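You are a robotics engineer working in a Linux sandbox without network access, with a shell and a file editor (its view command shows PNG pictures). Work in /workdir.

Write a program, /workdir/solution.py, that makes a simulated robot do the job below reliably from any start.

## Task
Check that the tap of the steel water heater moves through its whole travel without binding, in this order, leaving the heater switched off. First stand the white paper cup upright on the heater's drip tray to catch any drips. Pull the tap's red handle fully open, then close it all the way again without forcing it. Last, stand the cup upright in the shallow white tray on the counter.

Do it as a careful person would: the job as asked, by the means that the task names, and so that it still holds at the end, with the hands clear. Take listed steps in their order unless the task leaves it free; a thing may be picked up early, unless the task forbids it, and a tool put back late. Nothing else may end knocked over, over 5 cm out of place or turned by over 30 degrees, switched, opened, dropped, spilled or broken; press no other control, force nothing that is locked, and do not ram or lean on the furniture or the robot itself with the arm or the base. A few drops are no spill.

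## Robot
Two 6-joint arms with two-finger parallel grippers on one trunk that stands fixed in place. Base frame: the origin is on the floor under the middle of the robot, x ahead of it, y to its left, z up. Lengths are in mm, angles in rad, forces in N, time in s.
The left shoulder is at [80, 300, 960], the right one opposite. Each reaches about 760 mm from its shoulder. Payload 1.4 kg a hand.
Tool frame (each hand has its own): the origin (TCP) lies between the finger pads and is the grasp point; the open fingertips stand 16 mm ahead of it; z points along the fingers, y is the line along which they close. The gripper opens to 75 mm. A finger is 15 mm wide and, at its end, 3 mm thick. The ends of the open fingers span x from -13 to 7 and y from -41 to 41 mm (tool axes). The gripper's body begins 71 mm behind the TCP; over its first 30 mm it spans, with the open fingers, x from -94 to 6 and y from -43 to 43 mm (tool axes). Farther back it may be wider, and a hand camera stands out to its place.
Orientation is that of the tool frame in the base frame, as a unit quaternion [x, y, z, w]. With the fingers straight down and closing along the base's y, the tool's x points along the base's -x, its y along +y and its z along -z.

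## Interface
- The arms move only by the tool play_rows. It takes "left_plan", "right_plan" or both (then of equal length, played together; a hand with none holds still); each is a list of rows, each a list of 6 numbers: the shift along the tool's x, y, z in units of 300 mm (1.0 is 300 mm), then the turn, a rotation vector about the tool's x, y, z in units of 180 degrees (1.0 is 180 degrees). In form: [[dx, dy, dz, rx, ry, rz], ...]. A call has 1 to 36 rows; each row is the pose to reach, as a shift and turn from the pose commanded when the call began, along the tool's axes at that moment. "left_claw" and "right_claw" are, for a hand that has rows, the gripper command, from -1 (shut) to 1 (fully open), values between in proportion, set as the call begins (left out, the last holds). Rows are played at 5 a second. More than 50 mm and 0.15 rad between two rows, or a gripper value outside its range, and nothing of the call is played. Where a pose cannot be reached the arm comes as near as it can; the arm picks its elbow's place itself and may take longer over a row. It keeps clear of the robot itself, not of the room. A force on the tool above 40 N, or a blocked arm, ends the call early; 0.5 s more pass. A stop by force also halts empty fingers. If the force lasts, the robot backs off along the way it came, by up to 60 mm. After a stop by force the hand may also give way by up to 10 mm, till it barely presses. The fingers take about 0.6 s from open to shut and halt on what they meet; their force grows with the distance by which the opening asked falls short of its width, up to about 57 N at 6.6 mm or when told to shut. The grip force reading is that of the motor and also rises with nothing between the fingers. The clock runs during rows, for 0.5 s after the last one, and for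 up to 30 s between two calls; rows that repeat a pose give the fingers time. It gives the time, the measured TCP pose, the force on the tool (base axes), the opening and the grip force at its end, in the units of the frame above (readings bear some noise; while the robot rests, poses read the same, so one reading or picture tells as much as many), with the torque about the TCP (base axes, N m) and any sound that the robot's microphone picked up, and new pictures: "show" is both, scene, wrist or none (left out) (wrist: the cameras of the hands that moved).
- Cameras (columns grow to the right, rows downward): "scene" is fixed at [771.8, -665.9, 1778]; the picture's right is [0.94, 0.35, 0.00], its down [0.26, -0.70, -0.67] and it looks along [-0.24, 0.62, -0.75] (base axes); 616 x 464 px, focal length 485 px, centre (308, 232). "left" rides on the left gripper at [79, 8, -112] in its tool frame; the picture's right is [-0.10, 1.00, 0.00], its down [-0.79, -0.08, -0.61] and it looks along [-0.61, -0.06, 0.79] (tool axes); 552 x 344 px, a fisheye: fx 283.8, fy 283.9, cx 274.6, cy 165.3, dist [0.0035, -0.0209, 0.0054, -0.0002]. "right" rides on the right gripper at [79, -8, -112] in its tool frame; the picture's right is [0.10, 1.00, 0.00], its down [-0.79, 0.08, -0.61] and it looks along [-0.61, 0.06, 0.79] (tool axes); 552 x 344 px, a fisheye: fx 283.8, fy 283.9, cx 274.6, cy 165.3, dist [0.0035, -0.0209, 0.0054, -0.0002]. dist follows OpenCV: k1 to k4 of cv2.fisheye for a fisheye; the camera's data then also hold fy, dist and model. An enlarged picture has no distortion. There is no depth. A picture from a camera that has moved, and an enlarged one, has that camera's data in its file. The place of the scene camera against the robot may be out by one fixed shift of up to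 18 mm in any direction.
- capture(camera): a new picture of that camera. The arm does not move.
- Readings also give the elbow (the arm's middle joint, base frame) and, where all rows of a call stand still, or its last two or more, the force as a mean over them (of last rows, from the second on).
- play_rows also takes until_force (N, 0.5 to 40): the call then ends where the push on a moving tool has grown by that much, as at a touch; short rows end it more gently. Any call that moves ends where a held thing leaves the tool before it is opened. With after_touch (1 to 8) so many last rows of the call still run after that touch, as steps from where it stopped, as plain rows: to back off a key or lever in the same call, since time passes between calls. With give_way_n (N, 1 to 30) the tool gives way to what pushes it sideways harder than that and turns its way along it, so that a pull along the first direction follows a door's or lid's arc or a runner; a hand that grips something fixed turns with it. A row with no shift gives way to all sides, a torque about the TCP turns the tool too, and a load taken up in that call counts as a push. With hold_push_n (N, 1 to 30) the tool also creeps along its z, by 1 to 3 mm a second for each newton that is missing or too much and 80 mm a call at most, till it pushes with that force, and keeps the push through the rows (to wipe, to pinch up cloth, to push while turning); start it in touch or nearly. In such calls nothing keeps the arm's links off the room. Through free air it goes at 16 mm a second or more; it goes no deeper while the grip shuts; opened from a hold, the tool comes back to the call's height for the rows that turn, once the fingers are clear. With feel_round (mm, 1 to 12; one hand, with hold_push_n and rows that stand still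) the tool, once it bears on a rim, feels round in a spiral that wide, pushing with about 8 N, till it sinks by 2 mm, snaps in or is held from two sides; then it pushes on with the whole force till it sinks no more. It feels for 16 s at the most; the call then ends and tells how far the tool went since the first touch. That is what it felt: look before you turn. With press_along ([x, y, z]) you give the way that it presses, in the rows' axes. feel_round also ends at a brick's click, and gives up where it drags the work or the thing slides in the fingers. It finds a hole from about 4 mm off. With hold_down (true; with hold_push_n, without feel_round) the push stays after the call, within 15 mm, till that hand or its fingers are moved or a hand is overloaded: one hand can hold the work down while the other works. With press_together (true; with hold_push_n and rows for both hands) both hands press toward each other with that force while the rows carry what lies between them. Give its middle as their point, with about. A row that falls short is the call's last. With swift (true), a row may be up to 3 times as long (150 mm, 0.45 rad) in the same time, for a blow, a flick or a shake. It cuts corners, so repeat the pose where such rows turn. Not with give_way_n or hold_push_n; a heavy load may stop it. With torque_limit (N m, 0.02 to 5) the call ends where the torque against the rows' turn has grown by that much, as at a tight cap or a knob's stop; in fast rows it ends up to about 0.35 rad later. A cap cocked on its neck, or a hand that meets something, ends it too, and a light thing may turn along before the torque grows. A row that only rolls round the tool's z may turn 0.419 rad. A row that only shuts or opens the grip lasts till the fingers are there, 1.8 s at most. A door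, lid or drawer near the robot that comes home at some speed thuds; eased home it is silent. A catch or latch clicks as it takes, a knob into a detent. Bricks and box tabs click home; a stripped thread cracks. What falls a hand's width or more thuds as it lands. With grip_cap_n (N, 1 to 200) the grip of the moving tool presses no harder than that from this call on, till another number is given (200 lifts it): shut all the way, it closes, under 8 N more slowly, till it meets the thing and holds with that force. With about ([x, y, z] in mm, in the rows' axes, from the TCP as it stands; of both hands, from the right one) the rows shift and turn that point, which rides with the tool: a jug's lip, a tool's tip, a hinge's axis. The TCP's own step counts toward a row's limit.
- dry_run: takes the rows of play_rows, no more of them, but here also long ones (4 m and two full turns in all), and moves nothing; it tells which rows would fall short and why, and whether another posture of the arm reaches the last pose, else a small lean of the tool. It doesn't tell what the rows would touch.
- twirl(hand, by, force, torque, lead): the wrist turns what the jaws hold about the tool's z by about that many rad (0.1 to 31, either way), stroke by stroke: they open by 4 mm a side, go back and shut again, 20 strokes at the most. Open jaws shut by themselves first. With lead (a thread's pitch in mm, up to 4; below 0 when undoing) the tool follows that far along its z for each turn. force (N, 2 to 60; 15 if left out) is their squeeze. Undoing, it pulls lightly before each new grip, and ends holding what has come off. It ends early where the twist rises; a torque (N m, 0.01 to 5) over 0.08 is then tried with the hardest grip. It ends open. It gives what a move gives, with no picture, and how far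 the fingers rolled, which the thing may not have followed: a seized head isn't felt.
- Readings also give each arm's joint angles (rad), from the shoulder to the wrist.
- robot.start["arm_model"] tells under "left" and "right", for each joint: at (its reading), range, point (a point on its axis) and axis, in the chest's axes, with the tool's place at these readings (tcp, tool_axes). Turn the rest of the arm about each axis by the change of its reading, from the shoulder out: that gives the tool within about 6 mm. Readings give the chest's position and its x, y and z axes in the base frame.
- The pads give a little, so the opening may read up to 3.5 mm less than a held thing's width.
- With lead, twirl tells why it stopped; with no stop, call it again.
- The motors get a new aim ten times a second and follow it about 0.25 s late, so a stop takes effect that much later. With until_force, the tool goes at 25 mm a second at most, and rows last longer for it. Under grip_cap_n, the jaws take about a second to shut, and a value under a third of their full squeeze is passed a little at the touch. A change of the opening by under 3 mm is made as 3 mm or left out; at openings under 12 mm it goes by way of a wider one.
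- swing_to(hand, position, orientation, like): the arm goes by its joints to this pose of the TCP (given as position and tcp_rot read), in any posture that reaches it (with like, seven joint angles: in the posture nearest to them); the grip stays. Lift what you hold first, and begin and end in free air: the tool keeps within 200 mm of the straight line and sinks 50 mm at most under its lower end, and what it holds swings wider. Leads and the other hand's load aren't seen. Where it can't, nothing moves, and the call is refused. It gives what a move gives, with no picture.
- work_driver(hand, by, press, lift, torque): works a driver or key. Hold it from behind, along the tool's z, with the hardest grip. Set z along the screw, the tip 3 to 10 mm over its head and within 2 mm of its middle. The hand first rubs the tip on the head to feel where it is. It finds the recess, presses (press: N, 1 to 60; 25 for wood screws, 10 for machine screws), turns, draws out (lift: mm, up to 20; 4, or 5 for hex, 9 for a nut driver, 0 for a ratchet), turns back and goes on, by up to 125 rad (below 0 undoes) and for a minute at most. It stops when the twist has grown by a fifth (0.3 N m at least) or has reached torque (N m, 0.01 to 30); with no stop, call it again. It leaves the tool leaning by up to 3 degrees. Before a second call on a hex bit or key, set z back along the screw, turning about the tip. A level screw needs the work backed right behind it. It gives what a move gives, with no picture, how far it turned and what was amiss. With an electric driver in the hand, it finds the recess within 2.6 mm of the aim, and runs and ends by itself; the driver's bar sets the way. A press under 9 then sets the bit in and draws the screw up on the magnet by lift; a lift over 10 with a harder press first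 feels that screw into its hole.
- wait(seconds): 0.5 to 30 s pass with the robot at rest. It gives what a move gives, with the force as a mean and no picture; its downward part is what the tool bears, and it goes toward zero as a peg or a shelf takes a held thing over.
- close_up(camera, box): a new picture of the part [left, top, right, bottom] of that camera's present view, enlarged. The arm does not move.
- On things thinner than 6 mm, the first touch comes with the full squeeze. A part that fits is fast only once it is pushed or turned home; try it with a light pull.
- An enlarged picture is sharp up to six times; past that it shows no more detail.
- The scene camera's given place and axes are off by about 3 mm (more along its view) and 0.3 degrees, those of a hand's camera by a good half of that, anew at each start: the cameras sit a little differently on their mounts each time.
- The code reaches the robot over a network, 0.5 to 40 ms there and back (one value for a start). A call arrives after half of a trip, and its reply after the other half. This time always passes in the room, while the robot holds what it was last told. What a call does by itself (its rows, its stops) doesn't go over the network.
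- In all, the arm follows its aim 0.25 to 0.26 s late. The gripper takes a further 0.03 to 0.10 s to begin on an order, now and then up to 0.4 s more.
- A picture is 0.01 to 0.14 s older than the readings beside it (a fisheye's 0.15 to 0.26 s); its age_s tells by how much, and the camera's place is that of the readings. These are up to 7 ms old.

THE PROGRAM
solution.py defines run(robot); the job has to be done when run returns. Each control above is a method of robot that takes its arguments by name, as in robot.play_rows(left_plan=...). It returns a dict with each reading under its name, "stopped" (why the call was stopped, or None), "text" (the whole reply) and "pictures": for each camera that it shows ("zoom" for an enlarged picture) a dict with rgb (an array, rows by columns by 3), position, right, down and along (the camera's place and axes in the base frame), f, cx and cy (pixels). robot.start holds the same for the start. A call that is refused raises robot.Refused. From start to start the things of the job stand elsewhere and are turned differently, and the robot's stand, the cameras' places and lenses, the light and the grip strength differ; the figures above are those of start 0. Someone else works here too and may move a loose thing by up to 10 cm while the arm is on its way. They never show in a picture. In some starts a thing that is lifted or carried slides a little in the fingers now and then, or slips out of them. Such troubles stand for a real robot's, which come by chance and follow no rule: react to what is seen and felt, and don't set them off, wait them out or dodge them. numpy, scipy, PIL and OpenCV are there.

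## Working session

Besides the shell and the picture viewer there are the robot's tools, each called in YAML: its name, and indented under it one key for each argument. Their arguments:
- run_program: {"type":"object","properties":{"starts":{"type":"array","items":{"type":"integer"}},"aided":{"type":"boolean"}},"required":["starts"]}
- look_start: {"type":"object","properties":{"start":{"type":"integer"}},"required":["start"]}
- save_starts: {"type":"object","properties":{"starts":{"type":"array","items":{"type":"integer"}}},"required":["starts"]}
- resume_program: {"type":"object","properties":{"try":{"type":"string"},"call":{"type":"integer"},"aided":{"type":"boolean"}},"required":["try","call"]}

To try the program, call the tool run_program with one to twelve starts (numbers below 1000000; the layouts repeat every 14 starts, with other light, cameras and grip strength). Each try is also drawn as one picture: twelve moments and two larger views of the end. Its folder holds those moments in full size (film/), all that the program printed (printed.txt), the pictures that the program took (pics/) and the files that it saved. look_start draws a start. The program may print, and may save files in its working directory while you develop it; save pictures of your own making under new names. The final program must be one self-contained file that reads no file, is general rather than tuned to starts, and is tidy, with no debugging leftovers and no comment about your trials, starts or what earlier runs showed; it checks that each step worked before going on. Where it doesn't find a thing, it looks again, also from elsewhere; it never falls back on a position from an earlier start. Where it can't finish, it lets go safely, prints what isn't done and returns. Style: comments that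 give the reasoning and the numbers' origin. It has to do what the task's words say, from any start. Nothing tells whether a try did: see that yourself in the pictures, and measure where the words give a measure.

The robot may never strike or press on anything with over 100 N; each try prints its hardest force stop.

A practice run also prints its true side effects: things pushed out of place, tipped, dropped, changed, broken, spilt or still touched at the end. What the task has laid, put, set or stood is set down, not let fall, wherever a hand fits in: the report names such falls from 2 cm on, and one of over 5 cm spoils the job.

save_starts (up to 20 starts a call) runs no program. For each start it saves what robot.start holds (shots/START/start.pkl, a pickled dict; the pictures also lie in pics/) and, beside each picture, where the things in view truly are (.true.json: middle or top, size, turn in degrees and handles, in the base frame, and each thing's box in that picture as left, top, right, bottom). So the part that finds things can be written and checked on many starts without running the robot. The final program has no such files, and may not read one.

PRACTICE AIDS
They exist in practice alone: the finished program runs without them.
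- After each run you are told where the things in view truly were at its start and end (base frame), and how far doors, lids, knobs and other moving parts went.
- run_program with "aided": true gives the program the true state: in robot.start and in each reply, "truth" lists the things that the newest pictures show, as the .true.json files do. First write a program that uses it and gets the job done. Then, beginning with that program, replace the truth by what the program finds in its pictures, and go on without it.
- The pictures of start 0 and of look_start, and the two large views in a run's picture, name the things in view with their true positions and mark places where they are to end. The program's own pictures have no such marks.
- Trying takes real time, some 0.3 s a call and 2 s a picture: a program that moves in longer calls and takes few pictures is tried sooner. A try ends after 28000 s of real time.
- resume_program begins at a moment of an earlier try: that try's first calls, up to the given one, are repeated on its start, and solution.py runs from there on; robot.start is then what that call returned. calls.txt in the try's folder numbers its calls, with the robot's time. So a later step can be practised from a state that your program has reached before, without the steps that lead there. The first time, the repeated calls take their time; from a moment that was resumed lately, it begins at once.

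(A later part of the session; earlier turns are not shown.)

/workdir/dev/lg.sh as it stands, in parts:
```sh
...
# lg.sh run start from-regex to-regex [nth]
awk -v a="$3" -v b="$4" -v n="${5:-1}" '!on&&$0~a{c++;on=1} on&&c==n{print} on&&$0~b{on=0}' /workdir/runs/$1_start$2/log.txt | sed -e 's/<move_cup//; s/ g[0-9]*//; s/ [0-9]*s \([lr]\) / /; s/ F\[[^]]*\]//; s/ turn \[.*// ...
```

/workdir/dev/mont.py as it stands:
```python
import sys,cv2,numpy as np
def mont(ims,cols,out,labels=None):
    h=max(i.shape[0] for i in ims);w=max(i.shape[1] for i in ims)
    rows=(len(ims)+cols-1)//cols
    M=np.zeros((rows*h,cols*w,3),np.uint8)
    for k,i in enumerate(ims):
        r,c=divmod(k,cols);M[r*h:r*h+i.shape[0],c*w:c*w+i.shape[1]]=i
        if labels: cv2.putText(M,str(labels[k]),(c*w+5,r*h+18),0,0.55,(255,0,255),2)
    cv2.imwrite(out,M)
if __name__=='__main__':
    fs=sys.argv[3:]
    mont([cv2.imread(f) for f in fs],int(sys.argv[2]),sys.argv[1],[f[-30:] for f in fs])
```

```bash
cd /workdir && grep -E "FIT|SETBACK" runs/011_start24/log.txt | sed -n '21,29p' | sed 's/ FIT [a-z_]*//; s/ axis \[[^]]*\]//' | cut -c1-130; grep -E "FIT|SETBACK" runs/011_start27/log.txt | sed -n '19,22p;31,38p' | sed 's/ FIT [a-z_]*//; s/ axis \[[^]]*\]//' | cut -c1-130; python3 dev/mont.py /tmp/m.jpg 3 runs/011_start24/f21.jpg runs/011_start24/f22.jpg runs/011_start27/f32.jpg runs/011_start27/f34.jpg runs/011_start29/f18.jpg runs/011_start29/f24.jpg
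```

```text
  f21 scene_tray<find_tray<cup_in_tray 0.55 [  -8.6 -326.8   -0.2] turn [-0.  -0.  99.8] 0.1s
  f22 sight_heater<bring<surveys 0.76 [  2.   -0.6 -15.7] turn [-1.   0.9 -0.2] 0.5s
  f23 find_tray<cup_in_tray 0.70 [ 232.  -215.4   -1.1] turn [-0.1  1.1  8.1] 1.3s
  f24 sight_heater<bring<surveys 0.77 [-0.1  0.2  0.6] turn [0. 0. 0.] 0.5s
  f25 find_cup<cup_in_tray 0.72 [-51.2   4.4 129.5] turn [ 0.3 -0.3  0. ] 0.4s
  f26 sight_heater<bring<move_cup 0.82 [-0.1  6.  -7.2] turn [0.1 0.7 1. ] 0.6s
  f27 sight_cup<move_cup 0.81 [-53.9   3.4 131.9] turn [-0.1 -0.1  0. ] 0.4s
  SETBACK move_cup the cup is out of reach
  f28 scene_tray<find_tray<cup_in_tray 0.63 [  -9.3 -319.1   -0.2] turn [ 0.  -0.  99.9] 1.1s
  f19 read_tap 0.90 [ -0.1  -0.  262. ] turn [0.  0.1 0. ] 0.1s
  f20 scene_tray<find_tray<cup_in_tray 0.58 [   2.6 -423.6    0.3] turn [ 0.  -0.  18.6] 1.0s
  f21 scene_tray<find_tray<cup_in_tray 0.66 [   1.9 -423.4    0.4] turn [ 0.  -0.  18.8] 0.1s
  f22 find_cup<cup_in_tray 0.64 [-48.6   0.7 128.9] turn [0. 0. 0.] 0.5s
  f31 scene_tray<find_tray<cup_in_tray 0.48 [ -50.1 -213.2    0. ] turn [-0.  -0.  18.6] 1.0s
  f32 scene_tray<find_tray<cup_in_tray 0.49 [ -69.6 -219.2   -0. ] turn [ 0.  -0.  18.9] 0.1s
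  f33 sight_heater<bring<surveys 0.85 [-4.6 -0.8 -5.9] turn [ 0.5  0.8 -0.9] 0.5s
  f34 find_tray<cup_in_tray 0.59 [ 208.1 -209.2    0.3] turn [ 0.1 -0.2 12.2] 1.2s
  f35 sight_heater<bring<surveys 0.86 [-1.   0.7 -0.1] turn [0.  0.1 0. ] 0.5s
  f36 find_cup<cup_in_tray 0.39 [-74.1 502.5 107.5] turn [-0.5  0.   0. ] 0.4s
  f37 find_cup<cup_in_tray 0.75 [  43.6 -426.2  104.1] turn [-0.8  0.6  0. ] 0.5s
  f38 sight_heater<bring<move_cup 0.84 [ 0.9 -2.7  1.7] turn [ 0.   0.1 -0.6] 0.5s
```

View /tmp/m.jpg

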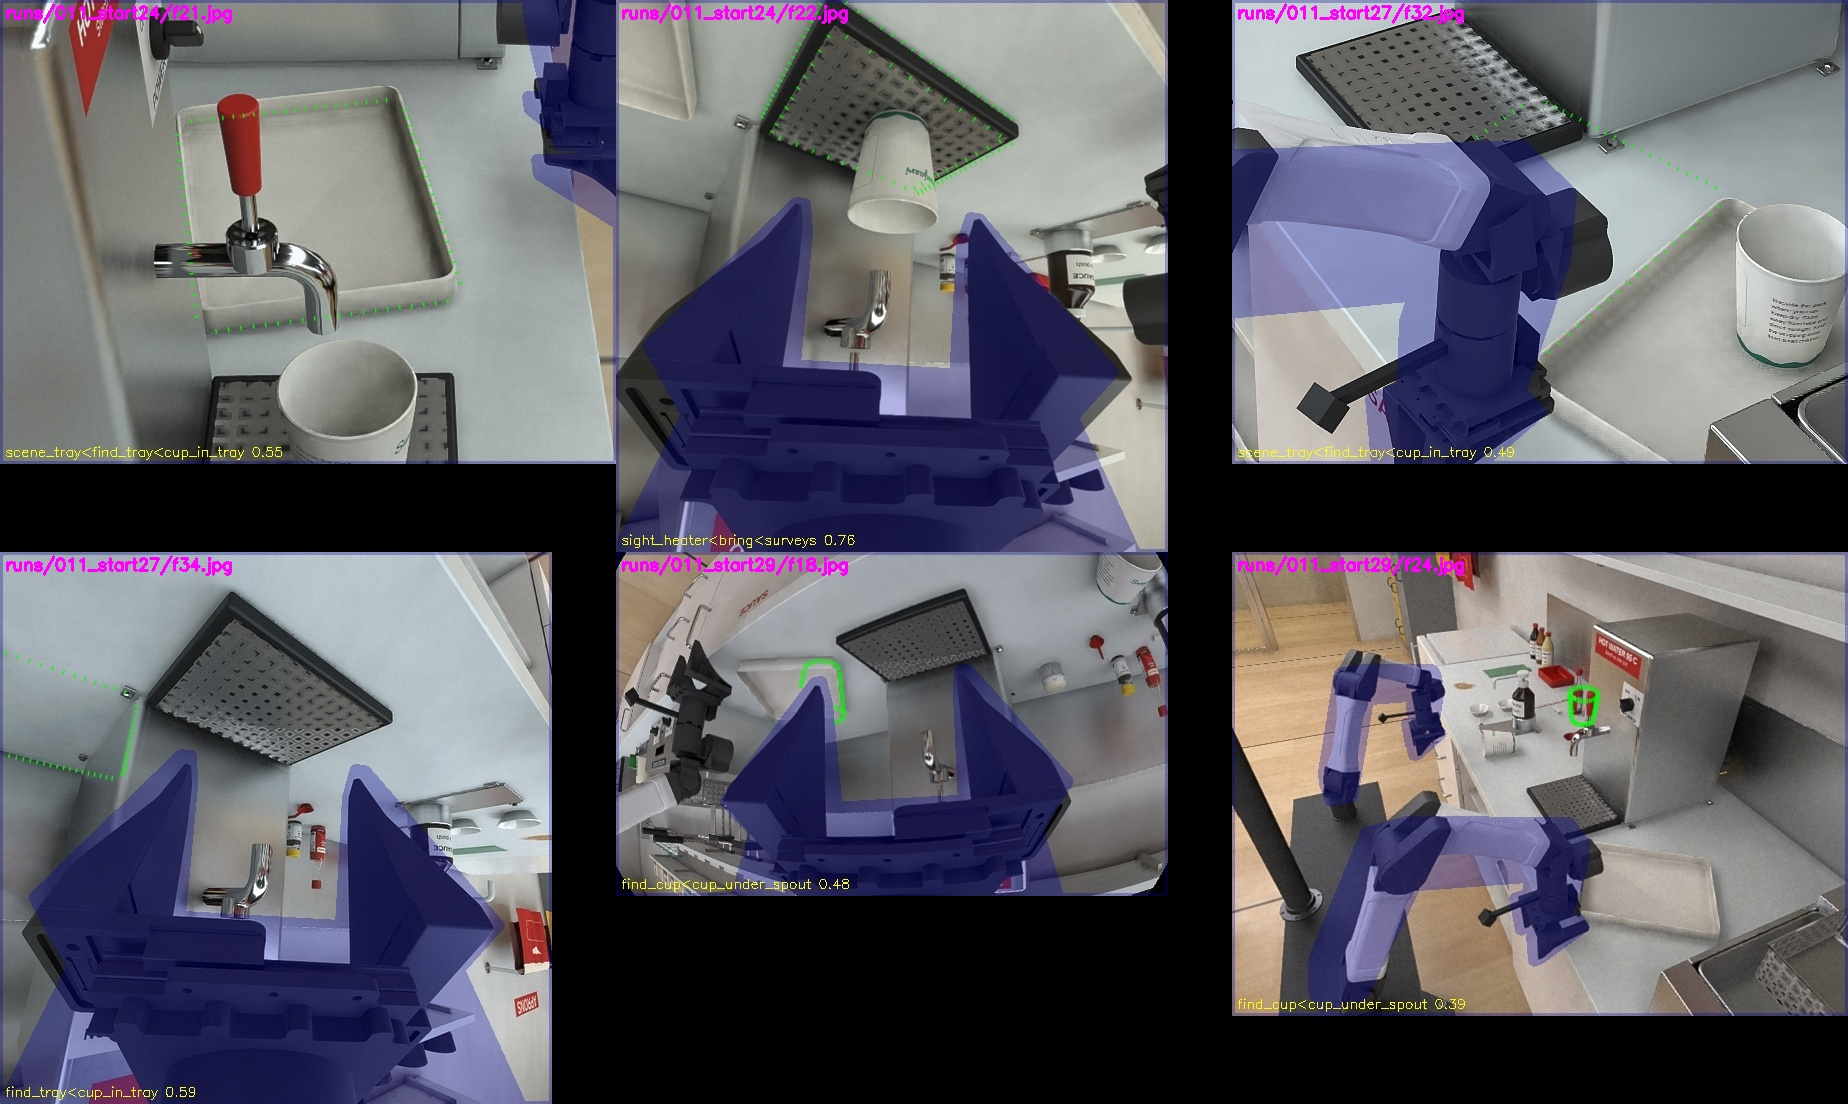

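```bash
cd /workdir && wc -l src/*.py && cat src/10_geom.py src/20_models.py
```

```text
   61 src/10_geom.py
  143 src/20_models.py
  138 src/30_vision.py
  238 src/40_arm.py
   97 src/50_plan.py
  196 src/60_bench.py
  228 src/70_job.py
 1101 total
from collections import namedtuple
from itertools import chain

import cv2
import numpy as np
from scipy.spatial.transform import Rotation

# ----------------------------------------------------------------------------
# Poses: 4 x 4 matrices in mm, alone or stacked along leading axes
# ----------------------------------------------------------------------------

X, Y, Z = np.eye(3)
DEG = np.pi / 180


def unit(v):
    return v / (np.linalg.norm(v, axis=-1, keepdims=True) + 1e-12)


def pose(place=(0, 0, 0), turn=(0, 0, 0)):
    """The pose at a place, turned by a rotation vector."""
    place, turn = np.broadcast_arrays(np.asarray(place, float), np.asarray(turn, float))
    out = np.tile(np.eye(4), place.shape[:-1] + (1, 1))
    axes = Rotation.from_rotvec(np.array(turn).reshape(-1, 3)).as_matrix()
    out[..., :3, :3] = axes.reshape(place.shape + (3,))
    out[..., :3, 3] = place
    return out


def inverse(T):
    return np.linalg.inv(T)


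def place_of(T):
    return T[..., :3, 3]


def turn_of(T):
    return Rotation.from_matrix(T[..., :3, :3]).as_rotvec()


def distance(a, b):
    return np.linalg.norm(place_of(a) - place_of(b))


def apply(T, points):
    """Points (..., n, 3) given in the frame T, in the frame that T is given in."""
    return np.asarray(points, float) @ np.swapaxes(T[..., :3, :3], -1, -2) + T[..., None, :3, 3]


def shifted(T, by):
    return pose(by) @ T


def grid(*axes):
    """Every combination of the values on the axes, one to a row."""
    return np.stack(np.meshgrid(*axes, indexing="ij"), -1).reshape(-1, len(axes)).astype(float)


def ring(angles):
    return np.stack([np.cos(angles), np.sin(angles), np.zeros_like(angles)], -1)


# ----------------------------------------------------------------------------
# The things, as the edges that they show to an eye
#
# The bench frame has its origin on the counter under the tap's pivot, x into
# the heater, y to the left and z up.  All sizes are the things' own, in mm.
# ----------------------------------------------------------------------------

COUNTER_HEIGHT = 860.0                  # over the floor; the fit corrects it
HEATER_FRONT, HEATER_BACK, HEATER_HALF, HEATER_TOP = 60.0, 360.0, 125.0, 480.0
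LABEL = (-100.0, 100.0, 415.0, 465.0)   # y and z range on the heater's front
SWITCH_PLATE = (-126.0, -44.0, 309.0, 391.0)
DRIP_FRAME = (-130.0, 60.0, -119.0, 119.0)  # x and y range of the black frame
DRIP_GRID = (-123.0, 52.0, -110.0, 110.0)   # the same of the steel grid on it
DRIP_FRAME_FOOT, DRIP_FRAME_TOP, DRIP_TOP = 6.0, 21.0, 24.0
SPOUT = np.array([-40.0, 0.0, 180.0])   # its mouth, over the drip tray's middle
PIVOT = np.array([0.0, 0.0, 262.0])
HANDLE = (34.0, 8.6, 92.0, 11.5)        # height over the pivot and radius, both ends
CUP_HEIGHT, CUP_RIM, CUP_FOOT = 105.0, 46.2, 34.7
TRAY_HALF, TRAY_RIM, TRAY_FLOOR = (148.0, 108.0), 30.0, 4.0

# How the inner side of an edge differs from the outer one.
ANY, DARK, RED = range(3)

Edges = namedtuple("Edges", "points tangents shown kind")


def edges(eye, points, tangents, outward, shown=True, kind=ANY):
    """Edge points whose tangents all keep the outside on one side in the picture."""
    side = np.sign((np.cross(tangents, points - eye[..., None, :]) * outward).sum(-1))
    return Edges(np.broadcast_to(points, side.shape + (3,)), tangents * side[..., None],
                 np.broadcast_to(shown, side.shape), np.full(side.shape[-1], kind))


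def joined(*parts):
    points, tangents, shown, kind = zip(*parts)
    return Edges(np.concatenate(points, -2), np.concatenate(tangents, -2),
                 np.concatenate(shown, -1), np.concatenate(kind))


def spaced(count, margin=0.06):
    """Fractions along an edge that leave out its rounded ends."""
    return np.linspace(margin, 1 - margin, count)[:, None]


def line_edges(eye, a, b, outward, count, shown=True, kind=ANY):
    a, b = np.array(a, float), np.array(b, float)
    return edges(eye, a + (b - a) * spaced(count), unit(b - a), outward, shown, kind)


def rectangle(u0, u1, v0, v1):
    """The four sides of a rectangle: both ends and the outward direction."""
    return [((u0, v0), (u0, v1), (-1, 0)), ((u1, v0), (u1, v1), (1, 0)),
            ((u0, v0), (u1, v0), (0, -1)), ((u0, v1), (u1, v1), (0, 1))]


def sign_edges(eye, span, count, kind):
    """A rectangle on the heater's front; seen more than 84 degrees askew it is lost."""
    shown = unit(eye - [HEATER_FRONT, 0, span[2]])[..., :1] < -0.1
    return joined(*(line_edges(eye, (HEATER_FRONT, *a), (HEATER_FRONT, *b), (0, *out),
                               count, shown, kind) for a, b, out in rectangle(*span)))


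def cone_edges(eye, z0, r0, z1, r1, count, kind, hollow):
    """The outline of a cone's frustum round z; a hollow one also shows its whole mouth."""
    slope = (r1 - r0) / (z1 - z0)
    bearing = np.arctan2(eye[..., 1:2], eye[..., :1])
    # The wall faces the eye within this angle of the eye's bearing.
    facing = np.arccos(np.clip((r0 + slope * (eye[..., 2:] - z0))
                               / np.hypot(eye[..., :1], eye[..., 1:2]), -1, 1))
    around = np.linspace(-np.pi, np.pi, 4 * count, endpoint=False)
    out, along = ring(bearing + around), ring(bearing + around + np.pi / 2)
    wall_seen = np.abs(around) < facing
    top_seen, foot_seen = eye[..., 2:] > z1, eye[..., 2:] < z0
    meet = np.logical_or if hollow else np.logical_xor
    parts = [edges(eye, out * r0 + Z * z0, along, out + Z * np.where(foot_seen, 0, -1e3)[..., None],
                   meet(wall_seen, foot_seen), kind),
             edges(eye, out * r1 + Z * z1, along, out + Z * np.where(top_seen, 0, 1e3)[..., None],
                   meet(wall_seen, top_seen), kind)]
    for sign in (-1, 1):
        out = ring(bearing + sign * facing)
        rise = out * (r1 - r0) + Z * (z1 - z0)
        parts.append(edges(eye, out * r0 + Z * z0 + rise * spaced(2 * count), unit(rise), out,
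                           np.sin(facing) > 0.1, kind))
    return joined(*parts)


def cup_model(eye, count):
    """The cup, with the origin in the middle of its mouth and z out of it."""
    return cone_edges(eye, -CUP_HEIGHT, CUP_FOOT, 0, CUP_RIM, count, ANY, hollow=True)


def handle_model(eye, count):
    """The red handle, with the origin in its pivot and z along it."""
    return cone_edges(eye, *HANDLE, (count + 1) // 2, RED, hollow=False)


def clear_of_heater(eye, points):
    """Whether the line of sight passes the plane of the heater's front beside or over it."""
    sight = eye[..., None, :] - points
    hit = points + sight * (HEATER_FRONT - points[..., :1]) / np.maximum(sight[..., :1], 1e-6)
    return ((eye[..., :1] < HEATER_FRONT) | (np.abs(hit[..., 1]) > HEATER_HALF)
            | (hit[..., 2] > HEATER_TOP))


def heater_model(eye, count):
    """The heater's fixed marks in the bench frame: drip tray, red label, switch plate."""
    parts = [sign_edges(eye, LABEL, count, RED), sign_edges(eye, SWITCH_PLATE, count // 2, ANY)]
    for a, b, out in rectangle(*DRIP_FRAME):
        # A side that faces the eye meets the counter; of the others the top edge shows.
        faces = ((eye[..., :2] - a) @ out)[..., None] > 0
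        if out != (1, 0):  # the back is mirrored in the steel and has no contrast
            for z, shown in ((DRIP_FRAME_FOOT, faces), (DRIP_FRAME_TOP, ~faces)):
                parts.append(line_edges(eye, (*a, z), (*b, z), (*out, 0), 2 * count, shown, DARK))
    parts += [line_edges(eye, (*a, DRIP_TOP), (*b, DRIP_TOP), -np.array([*out, 0]), count, True, DARK)
              for a, b, out in rectangle(*DRIP_GRID)]
    whole = joined(*parts)
    return whole._replace(shown=whole.shown & clear_of_heater(eye, whole.points))


def handle_pose(angle):
    """The handle in the bench frame; opening tips it away from the heater."""
    return pose(PIVOT, -Y * np.asarray(angle)[..., None])


def heater_with_handle(angle):
    """The heater's marks together with the handle at a known angle."""
    T = handle_pose(angle)

    def model(eye, count):
        handle = handle_model((eye - PIVOT) @ T[:3, :3], count)
        return joined(heater_model(eye, count), handle._replace(
            points=apply(T, handle.points), tangents=handle.tangents @ T[:3, :3].T))
    return model


def tray_model(eye, count):
    """The white tray, with the origin under its middle."""
    parts = []
    for a, b, out in rectangle(-TRAY_HALF[0], TRAY_HALF[0], -TRAY_HALF[1], TRAY_HALF[1]):
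        parts.append(line_edges(eye, (*a, TRAY_RIM - 1), (*b, TRAY_RIM - 1), (*out, 0), 2 * count))
    return joined(*parts)
```

```bash
cd /workdir && cat src/30_vision.py
```

```text
# ----------------------------------------------------------------------------
# Pictures, and fitting a thing's edges to one
# ----------------------------------------------------------------------------

Fit = namedtuple("Fit", "pose score")


class Picture:
    """A picture with its camera; `frame` takes the camera's given pose to the frame in use."""

    def __init__(self, data, frame=np.eye(4)):
        self.rgb = np.asarray(data["rgb"])
        self.size = np.array(self.rgb.shape[1::-1])
        axes = Rotation.from_matrix(np.column_stack([data["right"], data["down"], data["along"]]))
        self.pose = frame @ pose(data["position"], axes.as_rotvec())
        self.focal = np.array([data["f"], data.get("fy", data["f"])])
        self.centre = np.array([data["cx"], data["cy"]]) - 0.5
        self.fisheye = data["dist"] if data.get("model") == "fisheye" else None
        self.free = np.zeros(self.rgb.shape[:2], np.uint8)
        self.free[3:-3, 3:-3] = 1
        self.gradients = {}

    def project(self, points):
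        local = (points - place_of(self.pose)) @ self.pose[:3, :3]
        if self.fisheye is None:
            return self.centre + self.focal * local[..., :2] / np.maximum(local[..., 2:], 1.0)
        off_axis = np.hypot(local[..., :1], local[..., 1:2]) + 1e-9
        angle = np.arctan2(off_axis, local[..., 2:])
        bent = angle * np.polyval([*self.fisheye[::-1], 1], np.minimum(angle, 1.5) ** 2)
        return self.centre + self.focal * local[..., :2] * bent / off_axis

    def hide(self, corners, margin=3):
        """Leave out what lies behind the convex body with these corners."""
        hull = cv2.convexHull(np.clip(self.project(corners), -9e3, 9e3).astype(np.int32))
        cv2.fillConvexPoly(self.free, hull, 0)
        cv2.polylines(self.free, [hull], True, 0, 2 * margin + 1)

    def channels(self):
        """Log brightness, redness and yellowness: their steps don't depend on the exposure."""
        red, green, blue = np.moveaxis(np.log(self.rgb.astype(np.float32) + 20), -1, 0)
        return np.dstack([(red + 2 * green + blue) / 4, red - green, (red + green) / 2 - blue])

    @staticmethod
    def sample(image, pixels):
        flat = pixels.reshape(-1, pixels.shape[-2], 2).astype(np.float32)
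        values = np.concatenate([cv2.remap(image, flat[i:i + 30000], None, cv2.INTER_LINEAR)
                                 for i in range(0, len(flat), 30000)])  # OpenCV's limit
        return values.reshape(pixels.shape[:-1] + image.shape[2:])

    def brightness(self, points):
        """The grey value at points; not a number where they are hidden."""
        pixels = self.project(points)
        grey = self.sample(self.rgb.mean(-1, dtype=np.float32), pixels)
        return np.where(self.sample(self.free, pixels) > 0, grey, np.nan)

    def steps(self, pixels, normals, kind, blur):
        """The step across an edge at each pixel, and how surely (0 to 1) it is that edge."""
        if blur not in self.gradients:
            smooth = cv2.GaussianBlur(self.channels(), (0, 0), blur)
            # Scaled so that a sharp step gives about its own height.
            self.gradients[blur] = [cv2.Sobel(smooth, -1, *order, scale=0.31 * np.hypot(blur, 0.8))
                                    for order in ((1, 0), (0, 1))]
        du, dv = (self.sample(g, pixels) for g in self.gradients[blur])
        across = du * normals[..., :1] + dv * normals[..., 1:]
        along = du * normals[..., 1:] - dv * normals[..., :1]
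        step = np.choose(kind, [np.linalg.norm(across, axis=-1), across[..., 0], -across[..., 1]])
        stray = np.choose(kind, [np.linalg.norm(along, axis=-1), along[..., 0], along[..., 1]])
        step = np.maximum(step, 0)
        # White on grey may differ by only 3 %; black and red stand out far more.
        faint = np.choose(kind, [0.03, 0.15, 0.08])
        return step, step ** 2 / (step ** 2 + 8 * stray ** 2 + faint ** 2)

    def outline(self, model, T, count):
        """A model's edges at pose T with their pixels, outward normals and visibility."""
        eye = apply(inverse(T), place_of(self.pose)[None])[..., 0, :]
        seen = model(eye, count)
        pixels = self.project(apply(T, seen.points))
        along = unit(self.project(apply(T, seen.points + 0.1 * seen.tangents)) - pixels)
        normals = (along[..., ::-1] * [1, -1]).astype(np.float32)
        return seen, pixels, normals, seen.shown & (self.sample(self.free, pixels) > 0)

    def score(self, model, T, count, blur, needed):
        """The share of the visible edges that is there; `needed` of all count as visible."""
        seen, pixels, normals, visible = self.outline(model, T, count)
        sure = self.steps(pixels, normals, seen.kind, blur)[1]
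        return (sure * visible).sum(-1) / np.maximum(visible.sum(-1), needed * seen.shown.sum(-1))

    def nearest_edges(self, pixels, normals, kind, reach):
        """How far along its normal each point finds its edge, and how surely."""
        blur = 1.0 if reach < 10 else 2.0
        offsets = np.arange(-reach - blur, reach + blur + 0.1, blur)
        tries = pixels[:, None] + normals[:, None] * offsets[:, None]
        step, sure = self.steps(tries, normals[:, None], kind[:, None], blur)
        before, here, after = step[:, :-2], step[:, 1:-1], step[:, 2:]
        sure = sure[:, 1:-1] * (here >= before) * (here > after)
        best = (np.arange(len(pixels)),
                np.argmax(sure * np.exp(-0.5 * (offsets[1:-1] / reach) ** 2), axis=1))
        peak = 0.5 * (after - before)[best] / np.maximum((2 * here - before - after)[best], 1e-6)
        return offsets[1:-1][best[1]] + blur * np.clip(peak, -1, 1), sure[best]

    def refine(self, model, start, spread, needed):
        """Pull a model onto the edges near it.  `spread` is how far it is expected to
        lie from `start`: three shifts and three turns in the model's own axes."""
        spread = np.asarray(spread, float)
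        change = np.zeros(6)  # in units of the spread
        nudges = np.vstack([np.zeros(6), 1e-3 * np.eye(6)])
        for reach in (20, 14, 10, 7, 5, 3, 2, 2):
            moves = (change + nudges) * spread
            poses = start @ pose(moves[:, :3], moves[:, 3:])
            seen, pixels, normals, visible = self.outline(model, poses[0], 12)
            gap, sure = self.nearest_edges(pixels, normals, seen.kind, reach)
            slopes = ((self.project(apply(poses[1:], seen.points)) - pixels) * normals).sum(-1).T * 1e3
            step = np.zeros(6)
            for _ in range(4):  # reweighting lets stray edges count for little
                weight = visible * sure / (1 + ((gap - slopes @ step) / (0.3 * reach)) ** 2) ** 2
                weighted = slopes.T * weight / reach
                step = np.linalg.solve(weighted @ slopes + np.eye(6), weighted @ gap - change)
            change += step
        found = visible * sure * np.exp(-0.5 * ((gap - slopes @ step) / 1.5) ** 2)
        move = change * spread
        return Fit(start @ pose(move[:3], move[3:]),
                   found.sum() / max(visible.sum(), needed * seen.shown.sum(), 1))

    def find(self, model, candidates, spread, blur=2.0, needed=0.6, tries=12, lift=0.0):
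        """The best fit that begins at one of the candidate poses.  In choosing it, each
        mm of height counts as `lift` of score."""
        rough = np.concatenate([self.score(model, candidates[i:i + 2000], 4, blur, needed)
                                for i in range(0, len(candidates), 2000)])
        fits = []
        while len(fits) < tries and rough.max() >= 0:
            start = candidates[np.argmax(rough)]
            fits.append(self.refine(model, start, spread, needed))
            # Candidates within 12 mm and 8 degrees would end in the same fit.
            apart = np.abs(candidates - start)
            rough[(place_of(apart).max(-1) < 12) & (apart[:, :3, :3].max((1, 2)) < 0.14)] = -1
        return max(fits, key=lambda fit: fit.score + lift * fit.pose[2, 3])
```

```bash
cd /workdir && cat src/40_arm.py src/50_plan.py
```

```text
# ----------------------------------------------------------------------------
# The arms
# ----------------------------------------------------------------------------

FULL_OPENING = 75.0
ROW_TIME = 0.2
# The hand's unread tilt comes from the wrist's joints, which cross near this tool point.
WRIST = np.array([-44.0, 0.0, -220.0])
HAND_CAMERA = np.array([79.0, 0.0, -112.0])
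BODY = grid([7, -94], [-44, 44], [-64, -100])
LANE = -130.0  # bench x at which the fingertips pass the open tap's handle by 25 mm


class Setback(Exception):
    """A step didn't work this time; it may be tried again."""


def finger_corners(side, opening):
    """A finger is a triangular plate: 15 x 3 mm at its end, 100 x 22 mm at its root."""
    return np.vstack([grid([8, -8], [-1, 4], [17]), grid([8, -94], [-1, 23], [-62])]
                     ) * [1, side, 1] + Y * side * opening / 2


def hand_points(opening):
    """Points all over the hand, close enough together that the spout can't pass between."""
    shares = np.linspace(0, 1, 6)[:, None, None]
    fingers = [finger_corners(side, opening) for side in (-1, 1)]
    return np.vstack([*((f[:4] + (f[4:] - f[:4]) * shares).reshape(-1, 3) for f in fingers),
                      grid(np.linspace(7, -94, 6), np.linspace(-44, 44, 6), [-71]),
                      grid([-10, -130], [-35, 35], [-140, -230]),
                      HAND_CAMERA + grid([-15, 15], [-21, 21], [-15, 15])])


def hand_pose(place, heading, pitch):
    """A hand with level jaws that points along a heading, `pitch` below the horizontal."""
    return (pose(place, Z * np.asarray(heading)[..., None])
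            @ pose(turn=Y * (np.pi / 2 + np.asarray(pitch)[..., None])))


def between(a, b, share):
    """The pose a share of the way from a to b."""
    return shifted(a @ pose(turn=turn_of(inverse(a) @ b) * share),
                   (place_of(b) - place_of(a)) * share)


class Arm:
    """One arm.  It keeps three poses apart: `aim` (commanded) and `read` (by the motors),
    both in the base frame, and `hand`, where the cameras say it is in the bench frame."""

    def __init__(self, robot, side):
        self.robot, self.side = robot, side
        self.take(robot.start)
        self.aim = self.home = self.read
        self.aim_known, self.out = True, False
        self.frame, self.bend = np.eye(4), np.eye(4)
        model = robot.start["arm_model"][side]
        column, shoulder, _, elbow, wrist, fifth, sixth = np.array(model["point"])
        last_axis = np.array(model["axis"][6])
        crossing = sixth + last_axis * ((fifth - sixth) @ last_axis)
        self.column = np.array([*column[:2], shoulder[2]]) + robot.start["chest position"]
        self.crossing = np.array(model["tool_axes"]) @ (crossing - model["tcp"])
        self.links = np.linalg.norm([(shoulder - column) * [1, 1, 0], elbow - shoulder,
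                                     wrist - elbow, crossing - wrist], axis=1)
        self.crook = model["at"][3] - np.arccos(unit(elbow - shoulder) @ unit(wrist - elbow))
        self.wrist_range = np.diff(model["range"][4:]).ravel() / 2

    def take(self, reply):
        turn = Rotation.from_quat(reply[self.side + "_tcp_rot"]).as_rotvec()
        self.read = pose(reply[self.side + "_position"], turn)
        self.joints = list(reply[self.side + "_joint angles"])
        self.elbow = np.array(reply[self.side + "_elbow"])
        self.force = np.array(reply[self.side + "_ft_force"])
        self.opening = reply[self.side + "_grip_width"]

    @property
    def hand(self):
        return self.frame @ self.read @ self.bend

    @property
    def shoulder(self):
        return apply(self.frame, [self.column])[0]

    def reading_for(self, hand):
        return inverse(self.frame) @ hand @ inverse(self.bend)

    def heading_to(self, place):
        way = place - self.shoulder
        return np.arctan2(way[1], way[0])

    def correct(self, hand, axes=(1, 1, 1)):
        """Take `hand` as the true pose (its place along the given axes only).  The tilt is
        put down to the wrist and the rest to a shift, which also holds in nearby postures."""
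        self.bend = pose(WRIST, turn_of(inverse(self.frame @ self.read) @ hand)) @ pose(-WRIST)
        self.frame = shifted(self.frame, (place_of(hand) - place_of(self.hand)) * axes)

    def posture(self, hands):
        """For hand poses: the reach to spare in mm, and the three wrist angles as shares
        of their range.  All links up to the fifth joint lie in one upright plane."""
        offset, upper, fore, neck = self.links
        tool = self.reading_for(hands)
        x, y, z = np.moveaxis(apply(tool, [self.crossing])[..., 0, :] - self.column, -1, 0)
        axes = pose(turn=-Z * np.arctan2(y, x)[..., None]) @ tool
        slant = np.arctan2(axes[..., 0, 2], axes[..., 2, 2]) % (2 * np.pi)
        out, up = np.hypot(x, y) - offset - neck * np.sin(slant), z - neck * np.cos(slant)
        span = np.hypot(out, up)
        forearm = np.arctan2(out, up) + np.arccos(
            np.clip((fore ** 2 + span ** 2 - upper ** 2) / (2 * fore * span), -1, 1))
        angles = np.stack([slant - forearm - self.crook, np.arcsin(np.clip(axes[..., 1, 2], -1, 1)),
                           np.arctan2(axes[..., 1, 0], axes[..., 1, 1])], -1)
        return upper + fore - span, np.abs(angles) / self.wrist_range

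    def reaches(self, hands, spare=4):
        to_spare, wrist = self.posture(hands)
        return (to_spare > spare) & (wrist.max(-1) < 0.96)

    def within_reach(self, aim):
        """The aim, drawn in if need be: after a row that falls short it would be unknown."""
        short = max(2 - self.posture(self.frame @ aim @ self.bend)[0], 0)
        return shifted(aim, 1.1 * short * unit(self.column - apply(aim, [self.crossing])[0]))

    def play(self, aims, **options):
        for first in range(0, len(aims), 36):
            part = np.array(aims[first:first + 36])
            steps = inverse(self.aim) @ part
            rows = np.hstack([place_of(steps) / 300, turn_of(steps) / np.pi])
            reply = self.robot.play_rows(**{self.side + "_plan": rows.tolist()}, **options)
            self.take(reply)
            self.aim = part[-1]
            if reply["stopped"] or "out of reach" in reply["text"]:
                self.aim, self.aim_known = self.read, bool(reply["stopped"])
                raise Setback(f"the {self.side} arm stopped: {reply['stopped'] or 'out of reach'}")

    def regain_aim(self):
        """Rows are relative, so only a swing, made in free air, tells the aim again."""
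        if not self.aim_known:
            self.aim, self.aim_known = self.read, True
            self.take(self.robot.swing_to(
                hand=self.side, position=place_of(self.aim).tolist(), like=self.joints,
                orientation=Rotation.from_matrix(self.aim[:3, :3]).as_quat().tolist()))

    def steer(self, aims, speed):
        """Move the aim through poses at a speed in mm/s; a radian counts as 300 mm."""
        rows = [self.aim]
        for aim in map(self.within_reach, aims):
            step = inverse(rows[-1]) @ aim
            length = max(np.linalg.norm(place_of(step)), 300 * np.linalg.norm(turn_of(step)))
            count = int(length / (speed * ROW_TIME)) + 1
            rows += [between(rows[-1], aim, (i + 1) / count) for i in range(count)]
        # Two rows of rest, as pictures are up to 0.26 s older than their readings.
        self.play(rows[1:] + rows[-1:] * 2)

    def go(self, *hands, speed=160):
        """Travel through hand poses; friction leaves the hand about 10 mm off."""
        self.steer([self.reading_for(hand) for hand in hands], speed)

    def nudge(self, hand, speed=30):
        """Move the aim by what separates the hand from a pose, so that its lag drops out."""
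        wanted = self.reading_for(hand)
        turned = self.aim @ pose(turn=turn_of(inverse(self.read) @ wanted))
        self.steer([shifted(turned, place_of(wanted) - place_of(self.read))], speed)

    def settle(self, hand, within, speed=30):
        """Nudge till the hand is there: a joint that has to reverse first stays stuck."""
        for _ in range(3):
            self.nudge(hand, speed)
            if distance(self.aim, self.read) > 35:  # twice what friction accounts for
                raise Setback(f"something holds up the {self.side} hand")
            if distance(hand, self.hand) < within:
                break

    def ease(self, hand):
        """Arrive within about 2 mm.  The lag jumps by up to 15 mm where a joint reverses but
        is steady in slow motion one way, so the way is cut into stages that never turn back."""
        start = self.hand
        length = distance(hand, start)
        for rest, speed in ((20, 50), (7, 25)):
            if length > rest + 5:
                self.settle(between(hand, start, rest / length), np.inf, speed)
        self.settle(hand, 2.5, 25)

    def in_lane(self, hand):
        """The pose drawn back towards the shoulder until it can pass the tap sideways."""
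        ahead = ring(self.heading_to(place_of(hand)))
        return shifted(hand, -ahead * max(hand[0, 3] - LANE, 0) / ahead[0])

    def raised(self, heading=0.0, pitch=45 * DEG):
        """A pose before the counter's edge and well over all that stands near it."""
        return self.frame @ hand_pose(self.column + 330 * ring(heading) + 160 * Z, heading, pitch)

    def travel(self, hand):
        """Go from one pose in free air to another, from the rest pose too."""
        first = self.in_lane(self.hand) if self.out else self.raised()
        self.out = True
        self.go(first, self.in_lane(hand), hand)

    def face(self, place, back, up, pitch):
        """Travel to where the hand points at a place from at least `back` mm before it."""
        heading = self.heading_to(place)
        backs = np.arange(back, 700, 10)[:, None]
        hands = hand_pose(place + Z * up - ring(heading) * backs, heading, pitch)
        self.travel(hands[np.argmax(self.reaches(hands, 10))])

    def rest(self):
        if self.out:
            self.travel(self.raised())
            self.steer([self.home], 160)
            self.out = False

    def set_jaws(self, opening, squeeze=None):
        """Under a cap on the squeeze the jaws take over a second."""
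        options = {self.side + "_claw": 2 * opening / FULL_OPENING - 1}
        if squeeze:
            options["grip_cap_n"] = squeeze
        self.play([self.aim] * (8 if squeeze else 3), **options)

    def picture(self, wide=False):
        """What the hand's camera sees past the hand: all of it, or its sharper middle."""
        if wide:
            data = self.robot.capture(camera=self.side)["pictures"][self.side]
        else:
            height, width = self.robot.start["pictures"][self.side]["rgb"].shape[:2]
            box = [(width - height) // 2, 0, (width + height) // 2, height]
            data = self.robot.close_up(camera=self.side, box=box)["pictures"]["zoom"]
        picture = Picture(data, self.hand @ inverse(self.read))
        for corners in (finger_corners(-1, self.opening), finger_corners(1, self.opening), BODY):
            picture.hide(apply(self.hand, corners))
        return picture

    def hide_in(self, picture):
        """Leave this arm out of another camera's picture; its links are about 70 mm thick."""
        joints = [self.shoulder, apply(self.frame, [self.elbow])[0],
                  *apply(self.hand, [WRIST - 30 * X, [WRIST[0], 0, -100]])]
        for link in zip(joints, joints[1:]):
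            picture.hide(np.vstack([end + grid(*[[-30, 30]] * 3) for end in link]))
        for side in (-1, 1):
            picture.hide(apply(self.hand, finger_corners(side, self.opening)))


# ----------------------------------------------------------------------------
# Choosing hand poses
# ----------------------------------------------------------------------------

CUP_OPENING, TAP_OPENING = 30.0, 50.0
TAP_TRAVEL = 60 * DEG
# The pads bear on the handle's thick outer end, where it also takes the least force.
# In the tool that point lies in the middle of the fingers' width, 13 mm from their ends.
TAP_RADIUS, TAP_CONTACT = 88.0, np.array([-9.0, 0.0, 3.0])

# What the hand has to keep off, as lower and upper corners of boxes.
FIXTURES = np.array([
    [(-260, -2000, -500), (600, 2000, 0)],                                         # counter
    [(DRIP_FRAME[0], DRIP_FRAME[2], 0), (DRIP_FRAME[1], DRIP_FRAME[3], DRIP_TOP)],  # drip tray
    [(HEATER_FRONT, -HEATER_HALF, 0), (HEATER_BACK, HEATER_HALF, HEATER_TOP)],      # heater
    [SPOUT - (12, 11, 0), (HEATER_FRONT, 11, PIVOT[2] - 10)],                       # spout
    [(30, -105, 330), (HEATER_FRONT, -65, 370)],                                    # power knob
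    [(-70, 470, 0), (70, 570, 220)],                                                # sauce pump
])


def clearance(hands, opening):
    """How near the hand comes to the fixtures, in mm."""
    points = apply(hands, hand_points(opening))[..., None, :]
    outside = np.maximum(np.maximum(FIXTURES[:, 0] - points, points - FIXTURES[:, 1]), 0)
    return np.linalg.norm(outside, axis=-1).min((-1, -2))


def strain(arm, hands):
    """How awkward hand poses are: 0 for a straight wrist with room and reach to spare."""
    to_spare, wrist = arm.posture(hands)
    room = clearance(hands, CUP_OPENING)
    return (10 * wrist[..., 1] ** 2 + (np.maximum(25 - room, 0) / 7) ** 2
            + (np.maximum(16 - to_spare, 0) / 6) ** 2 + np.where(room > 2, 0, np.inf))


def rim_grip(side, pitch):
    """The hand in the cup's frame.  The cup is wider than the jaws and too far off for a
    hand that points down, so the hand comes at a slant and pinches the wall at the cup's
    left (side 1) or right (-1), leaning with the wall.  The pads bridge a chord of the wall,
    so their middle lies 4 mm inside it; the inner finger has to clear the rim 39 mm back."""
    lean = np.arctan2(CUP_RIM - CUP_FOOT, CUP_HEIGHT)
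    depth = min(39 * np.tan(pitch) - 9, 12 * np.tan(pitch))
    return pose((3, side * (CUP_RIM - 4), -depth), -X * side * lean) @ hand_pose((0, 0, 0), 0, pitch)


def off_rim(hands, cup):
    """Where the way onto the rim begins, with the fingertips 10 mm or more clear of it.
    The hand is 4 degrees less steep there, so that rising takes no more reach."""
    return shifted(hands, 32 * cup[:3, 2] - 4 * hands[..., :3, 2]) @ pose(turn=-4 * DEG * Y)


def best_hand(arm, cup, grip, leans=(0,)):
    """Of all the ways round the cup's axis to have this grip, the easiest: (strain, hand).
    A held cup may lean by some degrees about its foot where that eases the reach."""
    spin, lean = grid(np.arange(0, 360, 3), leans).T * DEG
    hands = (cup @ pose(-CUP_HEIGHT * Z, np.outer(spin, Z))
             @ pose(turn=np.outer(lean, unit(grip[:3, 1] * [1, 1, 0]))) @ pose(CUP_HEIGHT * Z) @ grip)
    able = arm.reaches(hands) & arm.reaches(off_rim(hands, cup))
    if not able.any():
        return np.inf, None
    hands, lean = hands[able], lean[able]
    cost = np.maximum(strain(arm, hands), strain(arm, off_rim(hands, cup))) + (lean / (3 * DEG)) ** 2
    return cost.min(), hands[np.argmin(cost)]


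Move = namedtuple("Move", "cost arm side grip")


def plan_move(arms, cup, spot):
    """The easiest arm and grip that serve both the cup and its goal, `spot(arm, side)`.
    A steeper hand gets deeper into the cup but doesn't reach as far."""
    moves = []
    for arm in arms:
        for side in (-1, 1):
            goal = spot(arm, side)
            for pitch in range(32, 6, -2):
                grip = rim_grip(side, pitch * DEG)
                cost = best_hand(arm, cup, grip)[0] + best_hand(arm, goal, grip)[0]
                moves.append(Move(cost + ((32 - pitch) / 6) ** 2, arm, side, grip))
    return min(moves, key=lambda move: move.cost)


def tap_hand(arm, angle):
    """The hand on the handle.  It is turned alike at every angle, with the jaws closing as
    nearly along the tap's axis as the reach allows, so that the handle swivels between the
    pads.  The shut tap is farthest off: pointing up gains reach, but brings the camera
    nearer to the spout."""
    ways = grid(np.arange(-30, 31, 2), np.arange(-24, 1)) * DEG
    shut, now = apply(handle_pose([0, angle]), [Z * TAP_RADIUS])[:, 0]
    hands = hand_pose(shut, *ways.T) @ pose(-TAP_CONTACT)
    cost = ((ways[:, 0] / (4 * DEG)) ** 2
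            + (np.maximum(22 - clearance(hands, TAP_OPENING), 0) / 5) ** 2
            + (np.maximum(22 - arm.posture(hands)[0], 0) / 5) ** 2)
    return shifted(hands[np.argmin(cost)], now - shut)
```

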